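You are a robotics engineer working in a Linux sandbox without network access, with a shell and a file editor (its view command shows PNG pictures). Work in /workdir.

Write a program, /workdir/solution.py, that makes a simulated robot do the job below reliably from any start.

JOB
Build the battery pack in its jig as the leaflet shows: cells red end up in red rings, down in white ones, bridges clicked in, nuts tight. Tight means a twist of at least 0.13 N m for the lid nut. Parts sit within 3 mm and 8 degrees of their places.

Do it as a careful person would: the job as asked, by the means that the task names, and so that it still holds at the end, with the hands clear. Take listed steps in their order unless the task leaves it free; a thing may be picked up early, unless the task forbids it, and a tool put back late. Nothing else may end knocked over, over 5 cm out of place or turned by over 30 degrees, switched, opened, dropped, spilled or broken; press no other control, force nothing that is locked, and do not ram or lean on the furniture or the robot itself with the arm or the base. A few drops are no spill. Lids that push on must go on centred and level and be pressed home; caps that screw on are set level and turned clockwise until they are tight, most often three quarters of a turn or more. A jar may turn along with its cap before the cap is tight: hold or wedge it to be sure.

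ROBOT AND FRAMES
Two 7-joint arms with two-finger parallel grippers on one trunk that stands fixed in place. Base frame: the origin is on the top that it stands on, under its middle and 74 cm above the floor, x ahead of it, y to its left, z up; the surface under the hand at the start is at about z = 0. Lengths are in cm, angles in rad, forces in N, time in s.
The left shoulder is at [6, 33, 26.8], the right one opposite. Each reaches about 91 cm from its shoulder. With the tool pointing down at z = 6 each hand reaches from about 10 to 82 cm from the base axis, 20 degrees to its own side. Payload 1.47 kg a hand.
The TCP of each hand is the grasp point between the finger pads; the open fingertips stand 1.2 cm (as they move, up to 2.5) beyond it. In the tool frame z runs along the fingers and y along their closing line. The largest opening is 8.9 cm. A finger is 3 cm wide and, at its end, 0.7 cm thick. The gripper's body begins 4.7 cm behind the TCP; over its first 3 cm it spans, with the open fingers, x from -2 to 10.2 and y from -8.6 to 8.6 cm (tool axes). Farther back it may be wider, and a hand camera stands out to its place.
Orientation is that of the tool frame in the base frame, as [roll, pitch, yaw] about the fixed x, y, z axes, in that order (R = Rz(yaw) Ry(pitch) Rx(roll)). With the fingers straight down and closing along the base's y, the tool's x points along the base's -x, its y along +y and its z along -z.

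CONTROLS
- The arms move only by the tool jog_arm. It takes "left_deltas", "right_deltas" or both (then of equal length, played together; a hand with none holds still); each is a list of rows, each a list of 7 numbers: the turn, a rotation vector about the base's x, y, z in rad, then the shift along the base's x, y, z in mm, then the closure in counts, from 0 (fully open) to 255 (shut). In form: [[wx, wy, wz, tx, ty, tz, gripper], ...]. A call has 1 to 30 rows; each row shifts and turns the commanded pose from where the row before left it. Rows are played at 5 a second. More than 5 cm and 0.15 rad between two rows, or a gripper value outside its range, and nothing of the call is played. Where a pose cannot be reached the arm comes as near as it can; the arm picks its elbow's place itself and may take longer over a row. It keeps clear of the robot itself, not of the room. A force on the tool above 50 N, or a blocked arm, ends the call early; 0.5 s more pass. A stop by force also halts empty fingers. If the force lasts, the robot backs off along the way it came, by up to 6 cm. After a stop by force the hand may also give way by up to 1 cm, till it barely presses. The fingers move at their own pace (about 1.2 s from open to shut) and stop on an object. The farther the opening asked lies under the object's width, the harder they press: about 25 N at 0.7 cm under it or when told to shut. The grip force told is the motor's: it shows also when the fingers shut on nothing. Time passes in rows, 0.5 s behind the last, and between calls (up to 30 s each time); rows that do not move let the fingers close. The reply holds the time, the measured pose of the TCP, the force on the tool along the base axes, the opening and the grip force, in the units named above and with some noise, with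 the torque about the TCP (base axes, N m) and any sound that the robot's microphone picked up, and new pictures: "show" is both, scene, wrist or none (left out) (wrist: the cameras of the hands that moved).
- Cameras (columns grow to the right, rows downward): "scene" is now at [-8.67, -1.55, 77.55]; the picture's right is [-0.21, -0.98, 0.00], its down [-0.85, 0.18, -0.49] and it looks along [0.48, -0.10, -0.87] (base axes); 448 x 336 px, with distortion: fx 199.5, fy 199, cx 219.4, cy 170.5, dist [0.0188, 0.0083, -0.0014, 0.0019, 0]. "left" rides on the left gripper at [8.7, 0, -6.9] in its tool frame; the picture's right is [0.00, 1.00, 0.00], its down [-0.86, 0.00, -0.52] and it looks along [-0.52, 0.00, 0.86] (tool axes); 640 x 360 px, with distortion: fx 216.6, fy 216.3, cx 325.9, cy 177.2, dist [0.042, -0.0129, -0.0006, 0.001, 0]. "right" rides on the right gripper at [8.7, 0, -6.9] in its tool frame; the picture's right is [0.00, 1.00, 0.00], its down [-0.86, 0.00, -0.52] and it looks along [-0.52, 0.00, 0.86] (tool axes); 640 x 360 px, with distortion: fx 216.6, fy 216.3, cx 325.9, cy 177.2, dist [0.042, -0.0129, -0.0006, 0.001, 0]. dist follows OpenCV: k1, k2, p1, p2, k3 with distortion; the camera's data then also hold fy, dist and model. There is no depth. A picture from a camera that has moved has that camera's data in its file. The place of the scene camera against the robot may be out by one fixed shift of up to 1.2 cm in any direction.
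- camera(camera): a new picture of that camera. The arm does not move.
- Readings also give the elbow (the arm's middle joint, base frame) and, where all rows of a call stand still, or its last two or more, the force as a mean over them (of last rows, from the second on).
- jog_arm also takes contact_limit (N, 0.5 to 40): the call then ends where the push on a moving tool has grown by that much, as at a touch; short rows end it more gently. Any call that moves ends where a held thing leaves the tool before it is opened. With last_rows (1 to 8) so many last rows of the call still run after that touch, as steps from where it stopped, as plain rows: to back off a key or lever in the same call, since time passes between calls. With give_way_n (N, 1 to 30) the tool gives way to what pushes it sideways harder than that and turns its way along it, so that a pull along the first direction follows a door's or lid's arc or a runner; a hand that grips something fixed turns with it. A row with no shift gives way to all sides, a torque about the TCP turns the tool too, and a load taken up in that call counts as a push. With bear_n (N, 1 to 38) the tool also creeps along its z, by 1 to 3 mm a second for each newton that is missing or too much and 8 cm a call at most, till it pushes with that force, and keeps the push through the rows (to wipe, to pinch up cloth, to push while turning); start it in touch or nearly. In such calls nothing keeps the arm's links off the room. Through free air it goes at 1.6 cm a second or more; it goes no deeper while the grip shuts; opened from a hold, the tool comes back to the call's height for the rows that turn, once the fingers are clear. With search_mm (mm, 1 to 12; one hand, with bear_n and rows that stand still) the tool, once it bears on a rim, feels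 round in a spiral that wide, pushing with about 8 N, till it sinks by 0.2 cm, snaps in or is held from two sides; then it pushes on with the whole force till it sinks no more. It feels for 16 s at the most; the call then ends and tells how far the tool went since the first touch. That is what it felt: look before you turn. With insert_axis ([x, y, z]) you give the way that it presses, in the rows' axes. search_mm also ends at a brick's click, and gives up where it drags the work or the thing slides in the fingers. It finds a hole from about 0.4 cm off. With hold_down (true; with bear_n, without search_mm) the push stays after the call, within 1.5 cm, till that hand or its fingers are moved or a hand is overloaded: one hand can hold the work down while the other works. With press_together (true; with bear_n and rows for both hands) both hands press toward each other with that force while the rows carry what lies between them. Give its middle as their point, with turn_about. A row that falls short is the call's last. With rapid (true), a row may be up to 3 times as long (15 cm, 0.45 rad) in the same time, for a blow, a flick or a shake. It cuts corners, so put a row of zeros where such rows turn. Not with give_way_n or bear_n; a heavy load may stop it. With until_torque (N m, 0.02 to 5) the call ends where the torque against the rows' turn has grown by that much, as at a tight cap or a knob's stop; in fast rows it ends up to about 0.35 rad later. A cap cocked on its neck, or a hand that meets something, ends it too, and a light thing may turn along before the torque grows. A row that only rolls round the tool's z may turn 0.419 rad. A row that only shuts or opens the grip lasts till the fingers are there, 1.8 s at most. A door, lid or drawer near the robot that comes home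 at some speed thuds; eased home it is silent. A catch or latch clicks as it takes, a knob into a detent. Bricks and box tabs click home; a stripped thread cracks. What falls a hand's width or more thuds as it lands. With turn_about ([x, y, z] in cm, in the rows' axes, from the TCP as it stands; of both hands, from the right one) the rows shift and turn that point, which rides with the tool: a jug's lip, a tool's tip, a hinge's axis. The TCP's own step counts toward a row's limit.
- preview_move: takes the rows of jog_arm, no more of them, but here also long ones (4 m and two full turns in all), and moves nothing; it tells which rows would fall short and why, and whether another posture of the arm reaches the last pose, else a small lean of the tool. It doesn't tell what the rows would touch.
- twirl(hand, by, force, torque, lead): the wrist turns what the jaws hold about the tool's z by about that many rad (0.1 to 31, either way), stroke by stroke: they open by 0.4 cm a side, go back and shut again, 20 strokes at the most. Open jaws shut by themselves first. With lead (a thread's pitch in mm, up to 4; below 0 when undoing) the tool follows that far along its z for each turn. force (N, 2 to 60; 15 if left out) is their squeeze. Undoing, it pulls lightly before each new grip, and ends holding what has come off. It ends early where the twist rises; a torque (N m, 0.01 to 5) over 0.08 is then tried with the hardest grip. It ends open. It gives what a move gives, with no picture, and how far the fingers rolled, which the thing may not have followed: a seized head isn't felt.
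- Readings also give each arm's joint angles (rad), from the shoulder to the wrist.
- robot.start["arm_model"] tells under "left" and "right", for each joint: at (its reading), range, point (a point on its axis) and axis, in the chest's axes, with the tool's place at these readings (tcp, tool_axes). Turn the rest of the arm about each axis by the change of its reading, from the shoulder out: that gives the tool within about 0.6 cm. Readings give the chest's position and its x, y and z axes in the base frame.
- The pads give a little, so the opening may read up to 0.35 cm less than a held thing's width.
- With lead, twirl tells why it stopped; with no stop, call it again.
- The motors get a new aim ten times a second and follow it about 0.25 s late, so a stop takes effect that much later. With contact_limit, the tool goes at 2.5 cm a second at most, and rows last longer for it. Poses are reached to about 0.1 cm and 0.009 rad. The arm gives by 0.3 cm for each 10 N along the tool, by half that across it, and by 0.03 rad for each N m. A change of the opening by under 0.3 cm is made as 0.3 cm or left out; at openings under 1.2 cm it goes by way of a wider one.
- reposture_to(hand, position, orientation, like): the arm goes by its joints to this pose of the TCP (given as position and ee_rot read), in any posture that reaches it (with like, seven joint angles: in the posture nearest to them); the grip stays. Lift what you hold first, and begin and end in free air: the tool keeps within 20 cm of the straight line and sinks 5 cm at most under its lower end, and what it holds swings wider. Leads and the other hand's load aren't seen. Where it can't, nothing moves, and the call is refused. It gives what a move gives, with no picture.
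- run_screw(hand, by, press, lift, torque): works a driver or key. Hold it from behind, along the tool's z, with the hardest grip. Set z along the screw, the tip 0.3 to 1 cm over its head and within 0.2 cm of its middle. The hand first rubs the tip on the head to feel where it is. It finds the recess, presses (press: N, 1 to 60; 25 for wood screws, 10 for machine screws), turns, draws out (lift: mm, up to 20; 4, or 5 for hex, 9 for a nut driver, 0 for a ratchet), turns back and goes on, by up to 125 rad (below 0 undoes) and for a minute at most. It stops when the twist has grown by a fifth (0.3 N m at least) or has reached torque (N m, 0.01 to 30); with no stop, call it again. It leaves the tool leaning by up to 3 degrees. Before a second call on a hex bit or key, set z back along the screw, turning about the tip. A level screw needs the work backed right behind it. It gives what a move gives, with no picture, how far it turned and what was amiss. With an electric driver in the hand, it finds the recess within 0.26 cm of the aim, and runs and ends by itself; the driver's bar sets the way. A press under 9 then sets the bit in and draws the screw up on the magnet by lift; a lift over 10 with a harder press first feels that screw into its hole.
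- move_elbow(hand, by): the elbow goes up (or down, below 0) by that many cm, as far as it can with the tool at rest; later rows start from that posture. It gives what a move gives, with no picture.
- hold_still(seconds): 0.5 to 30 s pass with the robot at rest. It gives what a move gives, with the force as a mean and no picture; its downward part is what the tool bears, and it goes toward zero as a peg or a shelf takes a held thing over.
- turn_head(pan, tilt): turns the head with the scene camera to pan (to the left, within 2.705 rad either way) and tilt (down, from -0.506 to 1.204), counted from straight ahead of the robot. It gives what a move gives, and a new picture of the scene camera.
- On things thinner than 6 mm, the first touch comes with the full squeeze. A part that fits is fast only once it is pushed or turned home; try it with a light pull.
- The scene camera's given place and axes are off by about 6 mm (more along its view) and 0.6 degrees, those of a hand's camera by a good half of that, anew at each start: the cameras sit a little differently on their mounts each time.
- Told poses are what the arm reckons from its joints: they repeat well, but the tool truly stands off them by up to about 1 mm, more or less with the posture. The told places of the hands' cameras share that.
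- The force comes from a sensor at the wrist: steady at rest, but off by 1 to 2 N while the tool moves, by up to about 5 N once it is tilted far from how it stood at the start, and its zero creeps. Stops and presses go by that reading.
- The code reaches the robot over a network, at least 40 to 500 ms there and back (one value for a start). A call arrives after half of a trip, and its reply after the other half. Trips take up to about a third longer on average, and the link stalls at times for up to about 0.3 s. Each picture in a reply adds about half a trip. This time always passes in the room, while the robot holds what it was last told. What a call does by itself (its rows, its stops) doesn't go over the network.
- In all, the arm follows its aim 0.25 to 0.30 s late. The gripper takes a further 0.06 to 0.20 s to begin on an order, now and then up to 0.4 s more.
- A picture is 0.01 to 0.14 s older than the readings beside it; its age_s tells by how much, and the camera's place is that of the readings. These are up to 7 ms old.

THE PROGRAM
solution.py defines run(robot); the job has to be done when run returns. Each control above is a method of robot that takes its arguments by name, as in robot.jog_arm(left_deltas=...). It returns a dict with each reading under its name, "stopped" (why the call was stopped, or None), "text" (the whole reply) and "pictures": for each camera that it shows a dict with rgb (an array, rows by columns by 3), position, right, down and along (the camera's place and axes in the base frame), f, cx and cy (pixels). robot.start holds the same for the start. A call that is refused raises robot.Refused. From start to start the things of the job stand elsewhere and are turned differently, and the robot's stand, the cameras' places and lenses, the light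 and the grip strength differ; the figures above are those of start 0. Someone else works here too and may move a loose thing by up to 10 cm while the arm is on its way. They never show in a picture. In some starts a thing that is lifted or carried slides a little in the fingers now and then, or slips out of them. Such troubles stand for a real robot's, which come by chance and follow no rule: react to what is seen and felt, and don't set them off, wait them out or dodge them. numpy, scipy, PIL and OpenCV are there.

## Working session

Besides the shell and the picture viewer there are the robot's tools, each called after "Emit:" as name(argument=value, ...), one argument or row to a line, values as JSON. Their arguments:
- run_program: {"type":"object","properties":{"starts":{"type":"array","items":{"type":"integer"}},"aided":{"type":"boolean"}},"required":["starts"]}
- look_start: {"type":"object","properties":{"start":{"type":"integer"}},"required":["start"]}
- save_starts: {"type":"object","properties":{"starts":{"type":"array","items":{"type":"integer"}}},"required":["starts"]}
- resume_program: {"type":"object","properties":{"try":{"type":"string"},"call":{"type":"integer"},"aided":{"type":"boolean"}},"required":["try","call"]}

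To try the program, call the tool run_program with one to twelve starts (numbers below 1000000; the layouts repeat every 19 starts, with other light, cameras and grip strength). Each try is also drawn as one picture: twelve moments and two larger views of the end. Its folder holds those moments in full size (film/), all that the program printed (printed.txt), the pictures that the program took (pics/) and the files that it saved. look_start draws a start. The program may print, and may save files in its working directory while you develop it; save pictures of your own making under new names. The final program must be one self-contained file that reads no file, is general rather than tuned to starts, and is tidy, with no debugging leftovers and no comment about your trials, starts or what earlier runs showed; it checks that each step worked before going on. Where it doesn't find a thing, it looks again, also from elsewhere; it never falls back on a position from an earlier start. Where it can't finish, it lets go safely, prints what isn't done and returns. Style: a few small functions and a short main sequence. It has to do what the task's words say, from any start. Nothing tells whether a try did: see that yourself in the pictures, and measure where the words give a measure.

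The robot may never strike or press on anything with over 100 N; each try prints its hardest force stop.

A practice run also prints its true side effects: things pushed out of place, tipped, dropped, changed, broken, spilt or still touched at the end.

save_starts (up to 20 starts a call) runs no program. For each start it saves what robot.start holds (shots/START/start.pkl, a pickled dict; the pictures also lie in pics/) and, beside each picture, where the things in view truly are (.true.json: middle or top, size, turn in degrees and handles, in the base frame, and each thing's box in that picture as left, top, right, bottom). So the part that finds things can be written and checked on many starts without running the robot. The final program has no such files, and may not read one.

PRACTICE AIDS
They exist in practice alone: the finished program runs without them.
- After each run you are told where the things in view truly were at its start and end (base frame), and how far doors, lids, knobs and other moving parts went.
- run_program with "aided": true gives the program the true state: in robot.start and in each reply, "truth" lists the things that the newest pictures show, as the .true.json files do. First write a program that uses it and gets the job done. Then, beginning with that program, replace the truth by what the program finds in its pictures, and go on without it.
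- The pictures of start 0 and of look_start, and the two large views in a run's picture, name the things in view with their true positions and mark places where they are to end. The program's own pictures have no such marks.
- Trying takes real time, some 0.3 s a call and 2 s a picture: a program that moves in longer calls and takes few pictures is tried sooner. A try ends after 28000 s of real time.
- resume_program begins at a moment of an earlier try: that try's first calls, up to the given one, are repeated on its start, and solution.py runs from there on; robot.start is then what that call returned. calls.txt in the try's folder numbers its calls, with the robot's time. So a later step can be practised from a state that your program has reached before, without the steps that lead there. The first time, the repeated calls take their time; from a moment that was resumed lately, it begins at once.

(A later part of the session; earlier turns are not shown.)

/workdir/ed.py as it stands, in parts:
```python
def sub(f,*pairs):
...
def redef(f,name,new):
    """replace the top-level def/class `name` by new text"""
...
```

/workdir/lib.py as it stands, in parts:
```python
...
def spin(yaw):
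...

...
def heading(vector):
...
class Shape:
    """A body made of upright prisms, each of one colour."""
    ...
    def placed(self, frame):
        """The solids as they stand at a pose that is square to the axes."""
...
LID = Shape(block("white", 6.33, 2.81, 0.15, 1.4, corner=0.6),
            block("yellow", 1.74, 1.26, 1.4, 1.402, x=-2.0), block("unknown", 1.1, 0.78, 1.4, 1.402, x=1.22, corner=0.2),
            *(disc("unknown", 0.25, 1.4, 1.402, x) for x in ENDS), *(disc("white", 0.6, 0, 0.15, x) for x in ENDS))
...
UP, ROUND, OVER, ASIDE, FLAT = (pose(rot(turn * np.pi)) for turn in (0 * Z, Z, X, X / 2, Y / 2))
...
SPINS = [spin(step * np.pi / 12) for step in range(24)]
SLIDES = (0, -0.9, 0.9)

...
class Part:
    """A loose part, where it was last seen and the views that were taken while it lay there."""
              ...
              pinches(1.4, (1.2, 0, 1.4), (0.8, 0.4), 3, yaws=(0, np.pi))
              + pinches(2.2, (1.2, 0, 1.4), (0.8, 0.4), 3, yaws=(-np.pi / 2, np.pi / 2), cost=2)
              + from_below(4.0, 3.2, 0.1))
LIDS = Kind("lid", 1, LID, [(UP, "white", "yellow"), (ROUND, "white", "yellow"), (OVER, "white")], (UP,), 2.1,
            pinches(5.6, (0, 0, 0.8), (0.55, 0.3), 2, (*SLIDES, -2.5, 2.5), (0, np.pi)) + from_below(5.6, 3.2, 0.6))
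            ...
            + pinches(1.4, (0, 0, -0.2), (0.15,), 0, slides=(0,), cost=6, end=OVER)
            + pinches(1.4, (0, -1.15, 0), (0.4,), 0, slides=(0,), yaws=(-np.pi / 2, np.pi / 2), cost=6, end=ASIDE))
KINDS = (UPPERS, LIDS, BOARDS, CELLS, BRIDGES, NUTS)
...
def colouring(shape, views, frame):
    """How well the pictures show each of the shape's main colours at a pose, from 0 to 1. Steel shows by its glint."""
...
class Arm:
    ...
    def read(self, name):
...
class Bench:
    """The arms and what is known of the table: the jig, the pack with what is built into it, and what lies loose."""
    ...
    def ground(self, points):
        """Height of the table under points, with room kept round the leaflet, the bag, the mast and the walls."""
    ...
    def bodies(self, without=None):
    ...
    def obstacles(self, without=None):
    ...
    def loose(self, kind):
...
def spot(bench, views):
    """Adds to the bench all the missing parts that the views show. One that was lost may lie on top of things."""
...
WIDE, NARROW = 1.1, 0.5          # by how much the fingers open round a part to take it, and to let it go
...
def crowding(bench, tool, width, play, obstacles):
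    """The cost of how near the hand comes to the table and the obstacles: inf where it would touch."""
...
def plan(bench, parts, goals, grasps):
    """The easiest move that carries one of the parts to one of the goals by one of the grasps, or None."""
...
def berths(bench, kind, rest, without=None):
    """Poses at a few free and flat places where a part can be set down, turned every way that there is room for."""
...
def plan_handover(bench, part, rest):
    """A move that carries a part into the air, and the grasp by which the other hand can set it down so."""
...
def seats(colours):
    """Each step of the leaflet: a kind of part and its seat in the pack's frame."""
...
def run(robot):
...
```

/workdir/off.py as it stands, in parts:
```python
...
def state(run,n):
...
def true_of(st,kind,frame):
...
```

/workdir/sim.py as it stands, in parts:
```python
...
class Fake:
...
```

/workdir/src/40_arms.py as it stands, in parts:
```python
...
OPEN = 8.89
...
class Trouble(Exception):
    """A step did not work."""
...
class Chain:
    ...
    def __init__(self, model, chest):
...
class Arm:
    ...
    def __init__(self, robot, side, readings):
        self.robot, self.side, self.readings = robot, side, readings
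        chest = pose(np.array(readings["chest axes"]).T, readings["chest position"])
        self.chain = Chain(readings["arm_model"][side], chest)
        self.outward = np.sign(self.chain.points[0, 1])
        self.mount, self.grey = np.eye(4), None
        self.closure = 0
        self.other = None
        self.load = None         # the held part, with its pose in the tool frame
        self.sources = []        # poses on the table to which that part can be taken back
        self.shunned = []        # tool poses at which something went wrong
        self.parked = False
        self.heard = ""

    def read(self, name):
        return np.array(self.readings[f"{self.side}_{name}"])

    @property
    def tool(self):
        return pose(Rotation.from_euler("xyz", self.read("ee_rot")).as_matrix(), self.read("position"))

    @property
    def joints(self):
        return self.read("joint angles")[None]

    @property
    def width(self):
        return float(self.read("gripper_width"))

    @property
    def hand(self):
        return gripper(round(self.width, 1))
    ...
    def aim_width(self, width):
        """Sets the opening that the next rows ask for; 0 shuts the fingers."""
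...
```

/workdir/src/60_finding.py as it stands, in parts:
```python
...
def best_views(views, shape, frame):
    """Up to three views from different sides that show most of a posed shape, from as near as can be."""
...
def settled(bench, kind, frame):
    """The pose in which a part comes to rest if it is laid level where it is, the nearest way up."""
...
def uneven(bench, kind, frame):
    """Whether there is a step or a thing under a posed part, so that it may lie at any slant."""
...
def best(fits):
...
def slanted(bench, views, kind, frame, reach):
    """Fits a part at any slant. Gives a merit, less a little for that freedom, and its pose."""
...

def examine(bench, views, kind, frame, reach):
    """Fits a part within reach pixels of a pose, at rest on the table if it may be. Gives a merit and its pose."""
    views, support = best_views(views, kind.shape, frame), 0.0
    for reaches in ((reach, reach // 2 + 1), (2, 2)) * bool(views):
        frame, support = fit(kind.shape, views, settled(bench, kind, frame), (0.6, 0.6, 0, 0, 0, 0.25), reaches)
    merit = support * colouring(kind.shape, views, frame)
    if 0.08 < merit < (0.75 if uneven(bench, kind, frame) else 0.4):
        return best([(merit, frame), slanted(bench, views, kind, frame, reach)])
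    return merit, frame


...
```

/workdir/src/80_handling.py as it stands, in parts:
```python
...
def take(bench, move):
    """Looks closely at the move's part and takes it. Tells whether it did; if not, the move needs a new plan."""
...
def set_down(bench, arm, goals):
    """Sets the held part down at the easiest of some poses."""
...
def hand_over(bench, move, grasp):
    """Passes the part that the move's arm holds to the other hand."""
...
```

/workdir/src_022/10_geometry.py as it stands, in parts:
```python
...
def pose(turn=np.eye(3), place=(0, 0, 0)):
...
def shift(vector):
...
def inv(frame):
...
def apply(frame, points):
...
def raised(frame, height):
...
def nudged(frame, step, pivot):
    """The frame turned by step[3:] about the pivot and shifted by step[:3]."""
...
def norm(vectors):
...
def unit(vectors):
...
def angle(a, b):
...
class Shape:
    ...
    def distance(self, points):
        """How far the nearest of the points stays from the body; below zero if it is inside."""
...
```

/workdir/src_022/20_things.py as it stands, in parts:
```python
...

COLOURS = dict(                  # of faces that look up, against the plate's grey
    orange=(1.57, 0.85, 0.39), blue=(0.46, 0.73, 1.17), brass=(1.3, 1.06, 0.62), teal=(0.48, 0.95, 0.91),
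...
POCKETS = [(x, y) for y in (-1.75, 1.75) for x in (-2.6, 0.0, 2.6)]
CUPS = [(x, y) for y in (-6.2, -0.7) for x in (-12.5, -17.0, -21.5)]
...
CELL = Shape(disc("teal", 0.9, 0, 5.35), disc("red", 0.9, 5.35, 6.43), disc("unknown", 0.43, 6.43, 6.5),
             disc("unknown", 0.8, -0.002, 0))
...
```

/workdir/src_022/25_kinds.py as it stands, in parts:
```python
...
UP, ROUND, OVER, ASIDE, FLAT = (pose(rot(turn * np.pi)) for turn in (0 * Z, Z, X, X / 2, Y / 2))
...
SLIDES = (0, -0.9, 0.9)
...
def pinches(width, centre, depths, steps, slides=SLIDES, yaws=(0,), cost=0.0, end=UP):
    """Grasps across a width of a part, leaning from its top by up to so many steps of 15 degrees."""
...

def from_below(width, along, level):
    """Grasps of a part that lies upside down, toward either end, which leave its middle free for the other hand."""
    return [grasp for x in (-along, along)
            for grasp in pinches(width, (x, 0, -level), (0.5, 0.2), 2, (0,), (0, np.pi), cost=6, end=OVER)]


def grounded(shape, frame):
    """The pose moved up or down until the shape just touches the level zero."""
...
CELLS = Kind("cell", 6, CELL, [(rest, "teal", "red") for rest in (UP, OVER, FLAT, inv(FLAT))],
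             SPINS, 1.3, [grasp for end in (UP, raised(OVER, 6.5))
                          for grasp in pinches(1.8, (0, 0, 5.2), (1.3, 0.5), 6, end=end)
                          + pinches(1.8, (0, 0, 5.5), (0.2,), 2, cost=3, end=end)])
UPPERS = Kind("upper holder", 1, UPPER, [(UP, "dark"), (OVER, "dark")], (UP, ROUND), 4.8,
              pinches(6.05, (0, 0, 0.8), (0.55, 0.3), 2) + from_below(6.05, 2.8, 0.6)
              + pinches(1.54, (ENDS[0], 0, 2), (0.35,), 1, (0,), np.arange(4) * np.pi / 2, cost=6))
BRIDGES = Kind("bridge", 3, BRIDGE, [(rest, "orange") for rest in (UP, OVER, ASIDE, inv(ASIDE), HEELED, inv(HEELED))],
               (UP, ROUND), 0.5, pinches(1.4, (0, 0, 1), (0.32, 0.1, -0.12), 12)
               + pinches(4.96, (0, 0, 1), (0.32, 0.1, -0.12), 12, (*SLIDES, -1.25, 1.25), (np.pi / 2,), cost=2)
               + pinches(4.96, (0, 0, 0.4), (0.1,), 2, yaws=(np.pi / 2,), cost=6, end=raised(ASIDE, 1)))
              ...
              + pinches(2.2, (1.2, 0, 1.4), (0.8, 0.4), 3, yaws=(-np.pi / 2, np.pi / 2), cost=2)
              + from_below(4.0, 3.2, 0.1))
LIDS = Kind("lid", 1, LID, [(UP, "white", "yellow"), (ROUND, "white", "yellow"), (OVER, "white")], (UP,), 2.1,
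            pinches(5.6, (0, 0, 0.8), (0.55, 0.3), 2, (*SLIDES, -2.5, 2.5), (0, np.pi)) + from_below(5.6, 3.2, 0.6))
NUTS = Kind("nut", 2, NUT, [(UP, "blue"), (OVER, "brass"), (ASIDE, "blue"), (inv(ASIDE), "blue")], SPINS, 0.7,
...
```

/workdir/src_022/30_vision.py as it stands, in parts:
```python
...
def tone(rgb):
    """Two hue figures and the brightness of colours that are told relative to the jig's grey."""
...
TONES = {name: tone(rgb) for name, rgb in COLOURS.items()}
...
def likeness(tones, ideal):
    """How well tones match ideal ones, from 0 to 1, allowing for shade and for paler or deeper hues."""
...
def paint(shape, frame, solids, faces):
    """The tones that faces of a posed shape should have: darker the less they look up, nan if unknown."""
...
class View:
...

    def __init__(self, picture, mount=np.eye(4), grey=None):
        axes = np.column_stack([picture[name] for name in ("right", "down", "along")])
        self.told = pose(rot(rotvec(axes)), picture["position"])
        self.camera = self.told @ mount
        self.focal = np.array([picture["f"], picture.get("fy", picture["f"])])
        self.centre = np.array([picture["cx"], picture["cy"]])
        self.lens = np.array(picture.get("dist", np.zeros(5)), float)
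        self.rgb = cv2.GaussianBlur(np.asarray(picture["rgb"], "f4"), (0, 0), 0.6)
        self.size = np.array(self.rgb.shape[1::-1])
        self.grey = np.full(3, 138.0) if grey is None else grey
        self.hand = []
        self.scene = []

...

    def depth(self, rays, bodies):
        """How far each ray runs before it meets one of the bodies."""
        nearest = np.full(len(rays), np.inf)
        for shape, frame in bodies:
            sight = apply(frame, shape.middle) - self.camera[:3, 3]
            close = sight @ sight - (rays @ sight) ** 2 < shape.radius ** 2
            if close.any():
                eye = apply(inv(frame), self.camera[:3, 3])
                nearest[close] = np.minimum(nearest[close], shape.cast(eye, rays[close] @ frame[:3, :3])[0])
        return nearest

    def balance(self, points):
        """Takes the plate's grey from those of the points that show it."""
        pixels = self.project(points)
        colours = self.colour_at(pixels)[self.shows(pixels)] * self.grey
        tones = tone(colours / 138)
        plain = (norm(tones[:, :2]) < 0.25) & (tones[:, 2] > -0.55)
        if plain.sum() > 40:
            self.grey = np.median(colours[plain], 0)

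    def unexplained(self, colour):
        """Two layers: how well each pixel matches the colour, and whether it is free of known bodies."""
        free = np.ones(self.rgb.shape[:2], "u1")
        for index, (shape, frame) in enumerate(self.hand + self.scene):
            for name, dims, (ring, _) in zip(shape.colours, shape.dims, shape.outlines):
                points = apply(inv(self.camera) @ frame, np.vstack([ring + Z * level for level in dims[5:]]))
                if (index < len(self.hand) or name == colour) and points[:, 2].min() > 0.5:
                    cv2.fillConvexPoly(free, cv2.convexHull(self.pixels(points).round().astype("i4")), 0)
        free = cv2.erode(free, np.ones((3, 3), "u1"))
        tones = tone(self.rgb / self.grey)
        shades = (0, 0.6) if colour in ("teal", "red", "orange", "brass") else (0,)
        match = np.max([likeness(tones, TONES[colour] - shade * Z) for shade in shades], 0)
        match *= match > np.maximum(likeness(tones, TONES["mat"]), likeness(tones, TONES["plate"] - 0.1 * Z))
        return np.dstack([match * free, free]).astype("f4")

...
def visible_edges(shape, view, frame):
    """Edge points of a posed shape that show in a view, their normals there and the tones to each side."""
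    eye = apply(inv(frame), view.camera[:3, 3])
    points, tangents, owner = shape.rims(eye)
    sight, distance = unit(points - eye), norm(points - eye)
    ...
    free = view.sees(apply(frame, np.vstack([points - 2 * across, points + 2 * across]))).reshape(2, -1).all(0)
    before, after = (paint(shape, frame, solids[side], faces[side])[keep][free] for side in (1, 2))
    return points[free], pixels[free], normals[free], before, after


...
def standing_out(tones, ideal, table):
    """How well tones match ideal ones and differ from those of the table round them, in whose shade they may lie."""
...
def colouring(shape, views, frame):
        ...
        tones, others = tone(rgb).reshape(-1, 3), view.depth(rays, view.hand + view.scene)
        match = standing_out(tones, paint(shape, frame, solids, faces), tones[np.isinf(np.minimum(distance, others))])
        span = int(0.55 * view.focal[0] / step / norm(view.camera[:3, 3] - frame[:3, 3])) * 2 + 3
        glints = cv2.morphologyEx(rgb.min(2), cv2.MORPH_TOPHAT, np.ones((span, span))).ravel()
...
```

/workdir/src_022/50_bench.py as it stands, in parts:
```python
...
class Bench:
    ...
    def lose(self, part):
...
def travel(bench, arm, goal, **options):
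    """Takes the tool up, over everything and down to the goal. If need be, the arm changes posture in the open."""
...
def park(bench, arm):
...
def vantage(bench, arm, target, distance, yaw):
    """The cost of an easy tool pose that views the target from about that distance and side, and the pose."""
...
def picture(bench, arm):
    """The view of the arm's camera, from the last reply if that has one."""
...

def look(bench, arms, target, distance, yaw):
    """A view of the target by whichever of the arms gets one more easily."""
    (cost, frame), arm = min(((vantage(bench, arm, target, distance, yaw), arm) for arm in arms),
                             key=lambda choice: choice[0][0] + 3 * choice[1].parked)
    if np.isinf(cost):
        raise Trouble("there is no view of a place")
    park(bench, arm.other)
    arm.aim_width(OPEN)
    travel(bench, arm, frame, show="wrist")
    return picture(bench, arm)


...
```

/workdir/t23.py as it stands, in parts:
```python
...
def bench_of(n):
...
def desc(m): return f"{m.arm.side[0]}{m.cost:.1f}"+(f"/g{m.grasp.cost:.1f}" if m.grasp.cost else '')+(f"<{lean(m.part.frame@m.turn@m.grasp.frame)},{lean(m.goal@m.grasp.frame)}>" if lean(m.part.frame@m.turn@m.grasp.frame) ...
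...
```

```bash
cd /workdir && cat > /tmp/e.py <<'EOF'
from ed import *
redef('30_vision.py','paint','''def paint(shape, view, frame, solids, faces):
    """The tones that faces of a posed shape should have in a view: darker the less they look up, nan if unknown."""
    shade = 0.55 * (1 - np.clip(shape.FACES @ frame[2, :3], 0, 1))[faces] * (solids >= 0)
    return view.expected(np.array([COLOURS[colour] for colour in shape.colours])[solids], shade[:, None])
''')
sub('30_vision.py','''    def depth(self, rays, bodies):''','''    def expected(self, rgb, shade):
        """The tones in which colours show under some shade. A bright picture cuts off the brightest."""
        return tone(np.minimum(np.add(rgb, 0.06) * np.exp(-shade) - 0.06, 255 / self.grey))

    def depth(self, rays, bodies):''',
 'likeness(tones, TONES[colour] - shade * Z) for shade','likeness(tones, self.expected(COLOURS[colour], shade)) for shade',
 'paint(shape, frame, solids[side], faces[side])','paint(shape, view, frame, solids[side], faces[side])',
 '''        match = standing_out(tones, paint(shape, frame, solids, faces), tones[np.isinf(np.minimum(distance, others))])
''','''        table = tones[np.isinf(np.minimum(distance, others))]
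        match = standing_out(tones, paint(shape, view, frame, solids, faces), table)
''')
redef('50_bench.py','look','''def look(bench, arms, target, distance, yaw):
    """A view of the target by whichever of the arms gets one more easily, and with less glare."""
    choices = [(*vantage(bench, arm, target, distance, yaw), arm) for arm in arms]
    cost, frame, arm = min(choices, key=lambda choice: choice[0] + 3 * choice[2].parked + choice[2].glare)
    if np.isinf(cost):
        raise Trouble("there is no view of a place")
    park(bench, arm.other)
    arm.aim_width(OPEN)
    travel(bench, arm, frame, show="wrist")
    return picture(bench, arm)
''')
sub('40_arms.py','self.mount, self.grey = np.eye(4), None','self.mount, self.grey = np.eye(4), np.full(3, GREY)',
'''    @property
    def rest(self):''','''    @property
    def glare(self):
        """The cost of looking with a camera in whose pictures the grey plate comes out nearly white."""
        return max(self.grey.mean() - 190, 0) / 5

    @property
    def rest(self):''')
sub('30_vision.py','def __init__(self, picture, mount=np.eye(4), grey=None):','def __init__(self, picture, mount, grey):',
 'self.grey = np.full(3, 138.0) if grey is None else grey','self.grey = grey','tone(colours / 138)','tone(colours / GREY)')
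sub('20_things.py','''COLOURS = dict( ''','''GREY = 138.0                     # how bright the jig's plate is in a usual picture
COLOURS = dict( ''')
sub('60_finding.py','''def examine(''','''def leanings(bench, frame):
    """Poses of a cell that seems to stand at frame, if in truth it leans that way out of a cup or a pocket."""
    holes = [bench.jig @ shift([*cup, 0]) for cup in CUPS] + [bench.pack @ shift([*pocket, 0.4]) for pocket in POCKETS]
    rest, middle = CELLS.rests[int(frame[2, 2] < 0)], apply(frame, CELL.middle)
    axes = [np.cross(Z, middle - hole[:3, 3]) for hole in holes]
    return [nudged(hole @ rest, np.r_[0.3 * Z, unit(axis) * tilt], hole[:3, 3] + Z)
            for hole, axis in zip(holes, axes) if 0.25 < norm(axis) < 2.6 for tilt in (0.15, 0.3, 0.45)]


def examine(''','''    views, support = best_views(views, kind.shape, frame), 0.0
''','''    views, support = best_views(views, kind.shape, frame), 0.0
    starts = leanings(bench, frame) if kind is CELLS and abs(frame[2, 2]) > 0.8 else []
''','''    if 0.08 < merit < (0.75 if uneven(bench, kind, frame) else 0.4):
        return best([(merit, frame), slanted(bench, views, kind, frame, reach)])
    return merit, frame
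''','''    if not views or merit >= (0.75 if uneven(bench, kind, frame) else 0.4):
        return merit, frame
    starts = starts * (merit < 0.4) + [frame] * (merit > 0.08)
    return best([(merit, frame), *(slanted(bench, views, kind, start, reach) for start in starts)])
''')
sub('25_kinds.py','''                          + pinches(1.8, (0, 0, 5.5), (0.2,), 2, cost=3, end=end)])''',
'''                          + pinches(1.8, (0, 0, 5.5), (0.2,), 2, cost=3, end=end)]
             + pinches(6.5, (0, 0, 0), (0.5,), 0, yaws=(0, np.pi), cost=7, end=raised(ASIDE, 3.25)))''',
'''for grasp in pinches(width, (x, 0, -level), (0.5, 0.2), 2, (0,), (0, np.pi), cost=6, end=OVER)]''',
'''for grasp in pinches(width, (x, 0, -level), (0.5, 0.2), 2, (0,), (0, np.pi), 6 + along / 2, OVER)]''',
'def from_below(width, along, level):','def from_below(width, level, *places):',
'for x in (-along, along)','for along in places for x in (-along, along)',
'from_below(6.05, 2.8, 0.6)','from_below(6.05, 0.6, 2.8) + from_below(2.4, 0.6, 5.9)',
'from_below(4.0, 3.2, 0.1)','from_below(4.0, 0.1, 3.2, 5.2)',
'''(*SLIDES, -2.5, 2.5), (0, np.pi)) + from_below(5.6, 3.2, 0.6))''','''(*SLIDES, -2.5, 2.5, -4.5, 4.5), (0, np.pi))
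            + from_below(5.6, 0.6, 3.2, 5.2))''')
sub('25_kinds.py','6 + along / 2','4.5 + along / 2')
redef('80_handling.py','relay','''def clear_way(bench, part):
    """A move that takes a part as it lies to a free place, or else one of the loose parts that hem it in."""
    skin = apply(part.frame, part.kind.shape.skin(0.5))
    gap = {other: other.kind.shape.distance(apply(inv(other.frame), skin)) for other in bench.parts}
    for other in sorted((other for other in gap if gap[other] < 3), key=gap.get):
        rest = grounded(other.kind.shape, pose(settled(bench, other.kind, other.frame)[:3, :3]))
        move = plan(bench, [other], berths(bench, other.kind, rest, other), other.kind.grasps)
        if move:
            return move, rest
    bench.lose(part)
    raise Trouble(f"there is no way to take the {part.kind.name}")


def relay(bench, parts, rest):
    """Moves one of the parts to where it lies free and the right way up, or else makes room to do so."""
    part = min(parts, key=lambda part: angle(part.frame[2, :3], rest[2, :3]))
    move, grasp = plan(bench, [part], berths(bench, part.kind, rest, part), part.kind.grasps), None
    if not move or move.cost > 11:
        move, grasp = min((move, None), plan_handover(bench, part, rest), key=price)
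    if not move:
        move, rest = clear_way(bench, part)
    if take(bench, move):
        if grasp:
            hand_over(bench, move, grasp)
        set_down(bench, move.arm.other if grasp else move.arm, berths(bench, move.part.kind, rest))
''')
EOF
PYTHONPATH=. python3 /tmp/e.py && ./build.sh && grep -n "def distance" -A12 src/10_geometry.py; cat t23.py | head -40
```

```text
179:    def distance(self, points):
180-        """How far the nearest of the points stays from the body; below zero if it is inside."""
181-        x, y, z = points.T.astype("f4")[:, None] - self.middles.T.astype("f4")[..., None]
182-        half_x, half_y, half_z, corner = np.c_[self.halves, self.dims[:, 4]].T.astype("f4")[..., None]
183-        return float(np.maximum(beyond_outline(x, y, half_x, half_y, corner), abs(z) - half_z).min(initial=9.0))
184-
185-    def placed(self, frame):
186-        """The solids as they stand at a pose that is square to the axes."""
187-        middles, halves = apply(frame, self.middles), self.halves @ abs(frame[:3, :3]).T
188-        corners = self.dims[:, 4] * abs(frame[2, 2])
189-        return [block(colour, half_x, half_y, z - half_z, z + half_z, x, y, corner) for colour, corner, (x, y, z),
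190-                (half_x, half_y, half_z) in zip(self.colours, corners, middles, halves)]
191-
"""offline planning test on the true layouts"""
from sim import *
import sys,time
KIND={'pack cell':CELLS,'upper cell hol':UPPERS,'contact bridge':BRIDGES,'protection boa':BOARDS,'pack lid':LIDS,'lid nut':NUTS}
def bench_of(n):
    b=Bench(Fake(n)); T=truth(n); L=[t for t in T if t[0].startswith('lower')][0][1]
    b.jig=b.pack=shift([*L[:2],.8])@spin(-np.pi/2); b.stack=lower_holder(['red','white']*3)
    for name,c,yaw,tl,_ in T:
        if name not in KIND: continue
        k=KIND[name]; r=UP if tl<60 else OVER if tl>120 else k.rests[2]
        f=shift(c)@spin(np.radians(yaw+90*(k is BRIDGES or (k is CELLS and tl==90))))@pose(r[:3,:3])@shift(-k.shape.middle)
        if k is NUTS and tl>20: f=shift(c)@pose(rot(Y*np.radians(tl)))@shift(-k.shape.middle)
        else: f=settled(b,k,f)
        b.parts.append(Part(k,f))
    return b
def lean(T): return round(np.degrees(angle(T[:3,2],-Z)))
def desc(m): return f"{m.arm.side[0]}{m.cost:.1f}"+(f"/g{m.grasp.cost:.1f}" if m.grasp.cost else '')+(f"<{lean(m.part.frame@m.turn@m.grasp.frame)},{lean(m.goal@m.grasp.frame)}>" if lean(m.part.frame@m.turn@m.grasp.frame)+lean(m.goal@m.grasp.frame) else '')
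def go(n):
    b=bench_of(n); out=[]; t0=time.time(); b.arms[1].parked=True
    for kind,seat in seats(['red','white']*3):
        for it in range(3):
            parts = [part for part in b.loose(kind) if kind is not NUTS or part.frame[2, 2] > 0.998]
            grasps = [grasp for grasp in kind.grasps if grasp.cost < (0.1 if kind is NUTS else 3) and (seat @ grasp.frame)[2, 2] < -0.8]
            m=plan(b,parts,b.pack@seat@kind.turns,grasps)
            if m:
                out.append(kind.name[:2]+':'+desc(m)); b.parts.remove(m.part); m.arm.parked=False; m.arm.other.parked=True; break
            rest=kind.rests[int(seat[2,2]<0)]; p=sorted(b.loose(kind), key=lambda part: angle(part.frame[2, :3], rest[2, :3]))[0]; B=berths(b,kind,rest,p); t1=time.time()
            m=plan(b,[p],B,kind.grasps)
            if m: out.append(f'[RELAY {kind.name} {p.middle.round()} {desc(m)} to {m.goal[:2,3].round()} {time.time()-t1:.0f}s]'); p.frame=m.goal; continue
            m,g=plan_handover(b,p,rest)
            if m: out.append(f'[HANDOVER {kind.name} {p.middle.round()} {desc(m)} g{g.cost:.1f} {time.time()-t1:.0f}s]'); p.frame=B[0]; continue
            out.append(f'[NONE {kind.name} {p.middle.round()} {len(B)}]'); b.parts.remove(p); break
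        b.stack=Shape(*b.stack.solids,*kind.shape.placed(seat))
    print(n,f'{time.time()-t0:.0f}s',*[o for o in out if len(sys.argv)>1 or not re.fullmatch(r'..:.[0-4]\.\d',o)],flush=True)
if __name__=='__main__':
    from multiprocessing import Pool
    Pool(2).map(go,[int(a) for a in sys.argv[1:]] or range(19),1)
```

```bash
cd /workdir && cat > /tmp/e.py <<'EOF'
from ed import *
sub('25_kinds.py','''             + pinches(6.5, (0, 0, 0), (0.5,), 0, yaws=(0, np.pi), cost=7, end=raised(ASIDE, 3.25)))''',
'''             + [grasp for side in (FLAT, inv(FLAT))
                for grasp in pinches(6.5, (0, 0, 0), (0.5,), 0, yaws=CROSSWISE, cost=7, end=raised(side, 3.25))])''',
'SLIDES = (0, -0.9, 0.9)','SLIDES, CROSSWISE = (0, -0.9, 0.9), (-np.pi / 2, np.pi / 2)',
'3, yaws=(-np.pi / 2, np.pi / 2), cost=2)','3, yaws=CROSSWISE, cost=2)','slides=(0,), yaws=(-np.pi / 2, np.pi / 2), cost=6','slides=(0,), yaws=CROSSWISE, cost=6')
redef('80_handling.py','clear_way','''def clear_way(bench, part):
    """A move that takes a part to a free place, or else a part that hems it in, and the way it will lie there."""
    skin = apply(part.frame, part.kind.shape.skin(0.5))
    hemming = [other for other in bench.parts
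               if other is not part and other.kind.shape.distance(apply(inv(other.frame), skin)) < 2.5]
    for other in part, *hemming:
        ups = (other.frame @ other.kind.turns)[:, 2, :3]
        rest = max(other.kind.rests, key=lambda rest: (ups @ rest[2, :3]).max())
        move = plan(bench, [other], berths(bench, other.kind, rest, other), other.kind.grasps)
        if move:
            return move, rest
    bench.lose(part)
    raise Trouble(f"there is no way to take the {part.kind.name}")
''')
EOF
PYTHONPATH=. python3 /tmp/e.py && ./build.sh && sed -i 's/View(shot\[.pic.\],pose(rot(x\[3:6\]),x\[:3\]))/View(shot["pic"],pose(rot(x[3:6]),x[:3]),np.full(3,138.))/' off.py && cat > t57.py <<'EOF'
"""replay the recorded chaos cases: spot + planning"""
from off import *
from t23 import Fake,desc
import lib,time,os
def full(run,calls,kind,near_xy):
    calls=[c for c in calls if os.path.exists(f'runs/{run}/v{c}.pkl')]
    S=[state(run,n) for n in calls]; st,b0,_=S[-1]; views=[s[2] for s in S]
    b=Bench(Fake(int(run.split('start')[1])%19)); b.jig,b.pack,b.stack=b0.jig,b0.pack,b0.stack
    b.parts=[p for p in b0.parts if not(p.kind is kind and norm(p.middle[:2]-near_xy)<4)]
    for k in KINDS: b.built+=[k]*(k.count-len(b.loose(k))-(k is kind))
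    b.lost=[Part(kind,shift((0,0,30)))]; old=list(b.parts); t=time.time(); spot(b,views); new=[p for p in b.parts if p not in old]
    print(run,calls,f'{time.time()-t:.1f}s',[(p.middle,round(np.degrees(angle(p.frame[:3,2],Z))),true_of(st,kind,p.frame)['centre']) for p in new])
    if not new: return
    p=new[0]; rest=kind.rests[0]; t=time.time()
    m=plan(b,[p],berths(b,kind,rest,p),kind.grasps); print('  direct',m and desc(m))
    m,g=plan_handover(b,p,rest); print('  handover',m and desc(m))
    try: m,r=clear_way(b,p); print('  clear',m.part.kind.name,desc(m),m.grasp.width,f'{time.time()-t:.1f}s')
    except Trouble as e: print('  ',e)
full('022_start1050',[197,199,201,203],LIDS,(24.6,-9.3))
full('022_start1051',[87,89,91,93],CELLS,(28,6.8))
full('022_start1046',[81,82,84,86],CELLS,(25,-16))
full('022_start1056',[92,94,96,98],CELLS,(28.4,3.5))
full('022_start1058',[236,237,238,240],LIDS,(29.2,-21.2))
EOF
OMP_NUM_THREADS=1 python3 t57.py
```

```text
022_start1050 [197, 199, 201, 203] 5.7s [(array([38.43, 16.07,  1.5 ]), 180, [24.6, -9.3, 1.5])]
  direct None
  handover r9.8/g7.1<0,90>
  clear lid r8.5/g6.1 5.6 3.0s
022_start1051 [87, 89, 91, 93] 8.1s [(array([28.1 ,  6.71,  4.4 ]), 21, [28.0, 6.8, 4.5])]
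  direct l0.4<21,0>
  handover None
  clear cell l0.4<21,0> 1.8 27.0s
022_start1046 [81, 82, 84, 86] 8.9s [(array([ 25.14, -16.05,   1.69]), 90, [25.0, -16.1, 1.7])]
  direct None
  handover None
  clear cell l9.4/g7.0 6.5 2.6s
022_start1056 [92, 94, 96, 98] 6.3s [(array([28.27,  3.61,  1.69]), 90, [28.4, 3.5, 1.7])]
  direct None
  handover None
   there is no way to take the cell
022_start1058 [236, 237, 238, 240] 7.1s [(array([ 29.11, -21.23,   2.22]), 165, [29.2, -21.2, 2.2])]
  direct None
  handover l11.7/g8.9<15,90>
  clear lid l10.9/g8.9<15,0> 5.6 1.7s
```

```bash
cd /workdir && OMP_NUM_THREADS=1 python3 t55.py 022_start1050 lid 197 199 201 203; cat > /tmp/a.py <<'EOF'
import sys; sys.path.insert(0,'/workdir')
from off import *
for n in (197,199,201,203,204):
    st,b,v=state('022_start1050',n)
    f=shift((24.6,-9.3,1.5))@spin(np.radians(-84))@OVER@shift(-LID.middle)
    for g in (f,f@ROUND):
        m,ff=examine(b,[v],LIDS,g,6); print(n,round(m,2),apply(ff,LID.middle),round(colouring(LID,[v],ff),2))
EOF
OMP_NUM_THREADS=1 python3 /tmp/a.py
```

```text
[([24.6, -9.3, 1.5], 180, -84.0)]
0 [38.518 15.669  1.501] 1.0 -> 0.03 [38.341 15.873  1.501] 1.0 0 col 0.11
0 [38.518 15.669  1.501] 1.0 -> 0.03 [38.342 15.873  1.501] 1.0 -180 col 0.11
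0 [38.518 15.919  1.499] -1.0 -> 0.42 [38.43  16.067  1.499] -1.0 0 col 0.99
3 [41.268 12.669  1.501] 1.0 -> 0.0 [41.348 12.377  1.501] 1.0 90 col 0.01
3 [41.268 12.669  1.501] 1.0 -> 0.0 [41.35  12.377  1.501] 1.0 -90 col 0.01
3 [41.518 12.919  1.499] -1.0 -> 0.38 [41.956 12.566  1.499] -1.0 90 col 0.99
13.5 [41.268 12.669  1.501] 1.0 -> 0.0 [41.348 12.377  1.501] 1.0 90 col 0.01
13.5 [41.268 12.669  1.501] 1.0 -> 0.0 [41.35  12.377  1.501] 1.0 -90 col 0.01
13.5 [41.518 12.919  1.499] -1.0 -> 0.38 [41.956 12.566  1.499] -1.0 90 col 0.99
197 0.85 [24.661 -9.324  1.499] 0.92
197 0.85 [24.661 -9.324  1.499] 0.92
199 0.9 [24.624 -9.262  1.499] 0.97
199 0.9 [24.624 -9.262  1.499] 0.97
201 0.8 [24.729 -9.321  1.499] 0.89
201 0.8 [24.729 -9.321  1.499] 0.89
203 0.88 [24.679 -9.313  1.499] 0.99
203 0.88 [24.679 -9.313  1.499] 0.99
204 0.65 [24.707 -9.219  1.499] 0.82
204 0.65 [24.707 -9.219  1.499] 0.82
```

View /workdir/v/a.png

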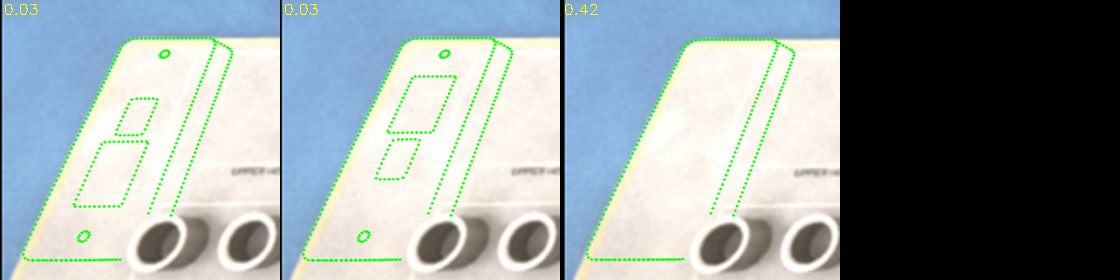

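```bash
cd /workdir && cat > /tmp/e.py <<'EOF'
from ed import *
sub('30_vision.py','''        match = np.max([likeness(tones, self.expected(COLOURS[colour], shade)) for shade in shades], 0)
''','''        ideals = [TONES[colour]] if colour == "white" else [self.expected(COLOURS[colour], shade) for shade in shades]
        match = np.max([likeness(tones, ideal) for ideal in ideals], 0)
''')
sub('25_kinds.py','pinches(6.5, (0, 0, 0), (0.5,), 0,','pinches(6.5, (0, 0, 0), (0.5, 0.1), 0,')
EOF
PYTHONPATH=. python3 /tmp/e.py && ./build.sh && cat > /tmp/a.py <<'EOF'
import sys; sys.path.insert(0,'/workdir')
exec(open('t57.py').read().split("full('022_start1050")[0].replace("    p=new[0];","    global B,P; B,P=b,new[0]; print([(q.kind.name,q.middle) for q in b.parts])\n    p=new[0];"))
full('022_start1056',[92,94,96,98],CELLS,(28.4,3.5))
for q in B.parts:
    if q.kind is BRIDGES:
        ob=B.obstacles(q); n=sum(np.isfinite(crowding(B,t,g.width,WIDE,ob)) for g in q.kind.grasps for t in q.frame@q.kind.turns@g.frame if t[2,2]<-.25); print(q.middle,n)
EOF
OMP_NUM_THREADS=1 python3 /tmp/a.py
```

```text
022_start1056 [92, 94, 96, 98] 8.3s [(array([28.27,  3.61,  1.69]), 90, [28.4, 3.5, 1.7])]
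[('cell', array([32.74, 22.15,  4.05])), ('upper holder', array([42.35, 22.81,  2.05])), ('lid', array([ 41.5 , -16.45,   1.5 ])), ('board', array([ 34.29, -16.48,   2.9 ])), ('bridge', array([ 24.08, -15.04,   1.5 ])), ('bridge', array([26.05,  2.81,  1.5 ])), ('bridge', array([ 19.32, -19.9 ,   0.98])), ('nut', array([41.9 ,  7.43,  1.44])), ('nut', array([39.19, -7.06,  1.44])), ('cell', array([28.27,  3.61,  1.69]))]
  direct None
  handover None
  clear cell l13.6/g11.2<15,0> 6.5 3.1s
[ 24.08 -15.04   1.5 ] 209
[26.05  2.81  1.5 ] 2
[ 19.32 -19.9    0.98] 188
```

```bash
cd /workdir && cat > t58.py <<'EOF'
"""random drops: share that can be cleared"""
from t23 import *
def case(i):
    rng=np.random.default_rng(i); b=bench_of(rng.integers(19)); S=seats(['red','white']*3)[:]; k=rng.choice([1,3,5,5,6,6,7,9,10,10,11,11,12,13])
    for kind,seat in S[:k]:
        b.parts.remove(b.loose(kind)[0]); b.stack=Shape(*b.stack.solids,*kind.shape.placed(seat))
    kind=S[k][0]; p=b.loose(kind)[0]; src=p.middle; b.parts.remove(p); ob=b.obstacles()
    for _ in range(200):
        u=rng.random()**1.5; xy=src[:2]*(1-u)+b.pack[:2,3]*u+rng.normal(size=2)*3
        rest=kind.rests[2+rng.integers(2)] if kind is CELLS else kind.rests[rng.integers(len(kind.rests))]
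        f=shift([*xy,b.ground(np.r_[xy,0])+(1.4 if rng.random()<.3 else 0)])@spin(rng.random()*6.3)@rest
        f=settled(b,kind,f)
        if kind.shape.distance(apply(inv(f),ob))>-0.15 and apply(f,kind.shape.middle)[2]<4.5 and all(s.distance(apply(inv(o),apply(f,kind.shape.middles[:1])))>.1 for s,o in b.bodies()): break
    p=Part(kind,f); b.parts.append(p)
    try: m,r=clear_way(b,p); res='ok' if m.part is p else 'neighbour'
    except Trouble: res='NONE'
    return i,kind.name,res,apply(inv(b.pack),p.middle).round(1).tolist(),round(np.degrees(angle(f[:3,2],Z))),round(np.degrees(heading((inv(b.pack)@f)[:3,2 if kind is CELLS else 0]))),p.middle[:2].round().tolist()
if __name__=='__main__':
    from multiprocessing import Pool
    R=Pool(2).map(case,[int(a) for a in sys.argv[1:]] or range(280),1)
    print(collections.Counter((r[1],r[2]) for r in R))
    for r in sorted(R,key=lambda r:r[1]):
        if r[2]=='NONE': print(*r)
EOF
time OMP_NUM_THREADS=1 timeout 560 python3 t58.py
```

```text
Counter({('cell', 'ok'): 59, ('lid', 'ok'): 45, ('board', 'ok'): 42, ('bridge', 'ok'): 39, ('upper holder', 'ok'): 32, ('nut', 'NONE'): 32, ('nut', 'ok'): 17, ('cell', 'neighbour'): 3, ('cell', 'NONE'): 2, ('bridge', 'neighbour'): 2, ('board', 'NONE'): 2, ('nut', 'neighbour'): 2, ('bridge', 'NONE'): 1, ('lid', 'neighbour'): 1, ('board', 'neighbour'): 1})
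180 board NONE [-0.8, -4.3, 1.1] 0 -153 [24.0, 6.0]
232 board NONE [8.4, -2.1, 0.6] 121 -134 [26.0, -18.0]
6 bridge NONE [12.7, -13.4, 0.1] 97 -24 [15.0, -27.0]
116 cell NONE [-12.4, -3.1, 0.9] 90 -26 [25.0, 18.0]
188 cell NONE [-10.0, 0.7, 0.9] 90 156 [29.0, -4.0]
10 nut NONE [-3.6, 7.5, 1.1] 90 -21 [41.0, -1.0]
41 nut NONE [9.4, 0.9, 1.1] 90 41 [29.0, -19.0]
51 nut NONE [-1.4, 11.4, 1.1] 90 21 [45.0, 7.0]
64 nut NONE [2.2, 5.4, 1.1] 90 -69 [34.0, -7.0]
66 nut NONE [-4.6, 5.7, 1.1] 90 140 [39.0, -5.0]
79 nut NONE [-6.3, 7.2, 1.1] 90 -98 [36.0, -3.0]
82 nut NONE [2.3, 4.8, 1.1] 90 171 [33.0, -12.0]
93 nut NONE [-3.0, 9.2, 1.1] 90 81 [43.0, 3.0]
101 nut NONE [-5.8, 10.1, 1.1] 90 44 [44.0, -4.0]
117 nut NONE [-12.3, 1.9, 1.1] 90 -18 [30.0, 3.0]
118 nut NONE [6.3, 1.8, 2.1] 90 -27 [35.0, -1.0]
119 nut NONE [5.2, 8.6, 1.1] 90 48 [37.0, -20.0]
133 nut NONE [5.2, 4.9, 1.1] 90 27 [33.0, -10.0]
134 nut NONE [-0.6, 8.1, 1.1] 90 1 [42.0, -4.0]
147 nut NONE [10.7, 3.7, 1.1] 90 135 [37.0, -20.0]
153 nut NONE [-3.6, 6.7, 1.1] 90 -131 [35.0, -6.0]
158 nut NONE [1.9, 5.9, 1.1] 90 0 [39.0, 4.0]
174 nut NONE [13.1, 8.0, 1.1] 90 144 [41.0, -23.0]
176 nut NONE [7.6, 3.3, 1.1] 90 -37 [32.0, -2.0]
183 nut NONE [-4.2, 4.4, 0.6] 180 40 [38.0, 5.0]
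196 nut NONE [6.6, 8.6, 1.1] 90 118 [37.0, -1.0]
201 nut NONE [-5.4, 7.2, 1.1] 90 -68 [41.0, -4.0]
208 nut NONE [-1.3, 15.8, 2.6] 90 -39 [44.0, 7.0]
215 nut NONE [1.6, 7.4, 1.1] 90 46 [36.0, 4.0]
217 nut NONE [1.5, 7.0, 1.1] 90 -21 [40.0, -6.0]
218 nut NONE [-3.9, 6.7, 1.1] 90 165 [40.0, 4.0]
220 nut NONE [4.3, 6.4, 1.1] 90 -58 [40.0, -14.0]
249 nut NONE [-3.5, 7.9, 1.1] 90 -108 [36.0, -6.0]
260 nut NONE [-4.5, 5.0, 1.1] 90 -88 [39.0, -5.0]
268 nut NONE [8.8, 4.3, 1.1] 90 -69 [33.0, -18.0]
274 nut NONE [4.0, 8.1, 1.1] 90 107 [37.0, -9.0]
275 nut NONE [2.6, 7.5, 1.1] 90 176 [36.0, 3.0]
real	3m54.337s
user	7m17.493s
sys	0m3.012s
```

```bash
cd /workdir && cat > /tmp/e.py <<'EOF'
from ed import *
sub('25_kinds.py','''             + [grasp for side in (FLAT, inv(FLAT))
                for grasp in pinches(6.5, (0, 0, 0), (0.5, 0.1), 0, yaws=CROSSWISE, cost=7, end=raised(side, 3.25))])''',
'''             + pinches(6.5, (0, 0, 0), (0.5, 0.1), 0, yaws=CROSSWISE, cost=7, end=raised(FLAT, 3.25)))''')
sub('80_handling.py','''        rest = max(other.kind.rests, key=lambda rest: (ups @ rest[2, :3]).max())
        move = plan(bench, [other], berths(bench, other.kind, rest, other), other.kind.grasps)
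        if move:
            return move, rest
''','''        for rest in sorted(other.kind.rests, key=lambda rest: -(ups @ rest[2, :3]).max())[:2]:
            move = plan(bench, [other], berths(bench, other.kind, rest, other), other.kind.grasps)
            if move:
                return move, rest
''')
EOF
PYTHONPATH=. python3 /tmp/e.py && ./build.sh && time OMP_NUM_THREADS=1 timeout 560 python3 t58.py 10 41 51 64 66 79 82 93 101 117 118 119 133 134 147 153 158 174 176 183 196 201 208 215 217 218 220 249 260 268 274 275 116 188 1 2 3 4 5 7 8 9
```

```text
Counter({('nut', 'ok'): 19, ('nut', 'NONE'): 15, ('cell', 'NONE'): 2, ('cell', 'ok'): 2, ('bridge', 'ok'): 1, ('lid', 'ok'): 1, ('board', 'ok'): 1, ('upper holder', 'ok'): 1})
116 cell NONE [-12.4, -3.1, 0.9] 90 -26 [25.0, 18.0]
188 cell NONE [-10.0, 0.7, 0.9] 90 156 [29.0, -4.0]
10 nut NONE [-3.6, 7.5, 1.1] 90 -21 [41.0, -1.0]
41 nut NONE [9.4, 0.9, 1.1] 90 41 [29.0, -19.0]
64 nut NONE [2.2, 5.4, 1.1] 90 -69 [34.0, -7.0]
66 nut NONE [-4.6, 5.7, 1.1] 90 140 [39.0, -5.0]
79 nut NONE [-6.3, 7.2, 1.1] 90 -98 [36.0, -3.0]
82 nut NONE [2.3, 4.8, 1.1] 90 171 [33.0, -12.0]
118 nut NONE [6.3, 1.8, 2.1] 90 -27 [35.0, -1.0]
133 nut NONE [5.2, 4.9, 1.1] 90 27 [33.0, -10.0]
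153 nut NONE [-3.6, 6.7, 1.1] 90 -131 [35.0, -6.0]
176 nut NONE [7.6, 3.3, 1.1] 90 -37 [32.0, -2.0]
183 nut NONE [-4.2, 4.4, 0.6] 180 40 [38.0, 5.0]
208 nut NONE [-1.3, 15.8, 2.6] 90 -39 [44.0, 7.0]
215 nut NONE [1.6, 7.4, 1.1] 90 46 [36.0, 4.0]
260 nut NONE [-4.5, 5.0, 1.1] 90 -88 [39.0, -5.0]
268 nut NONE [8.8, 4.3, 1.1] 90 -69 [33.0, -18.0]
real	0m38.686s
user	1m8.945s
sys	0m1.686s
```

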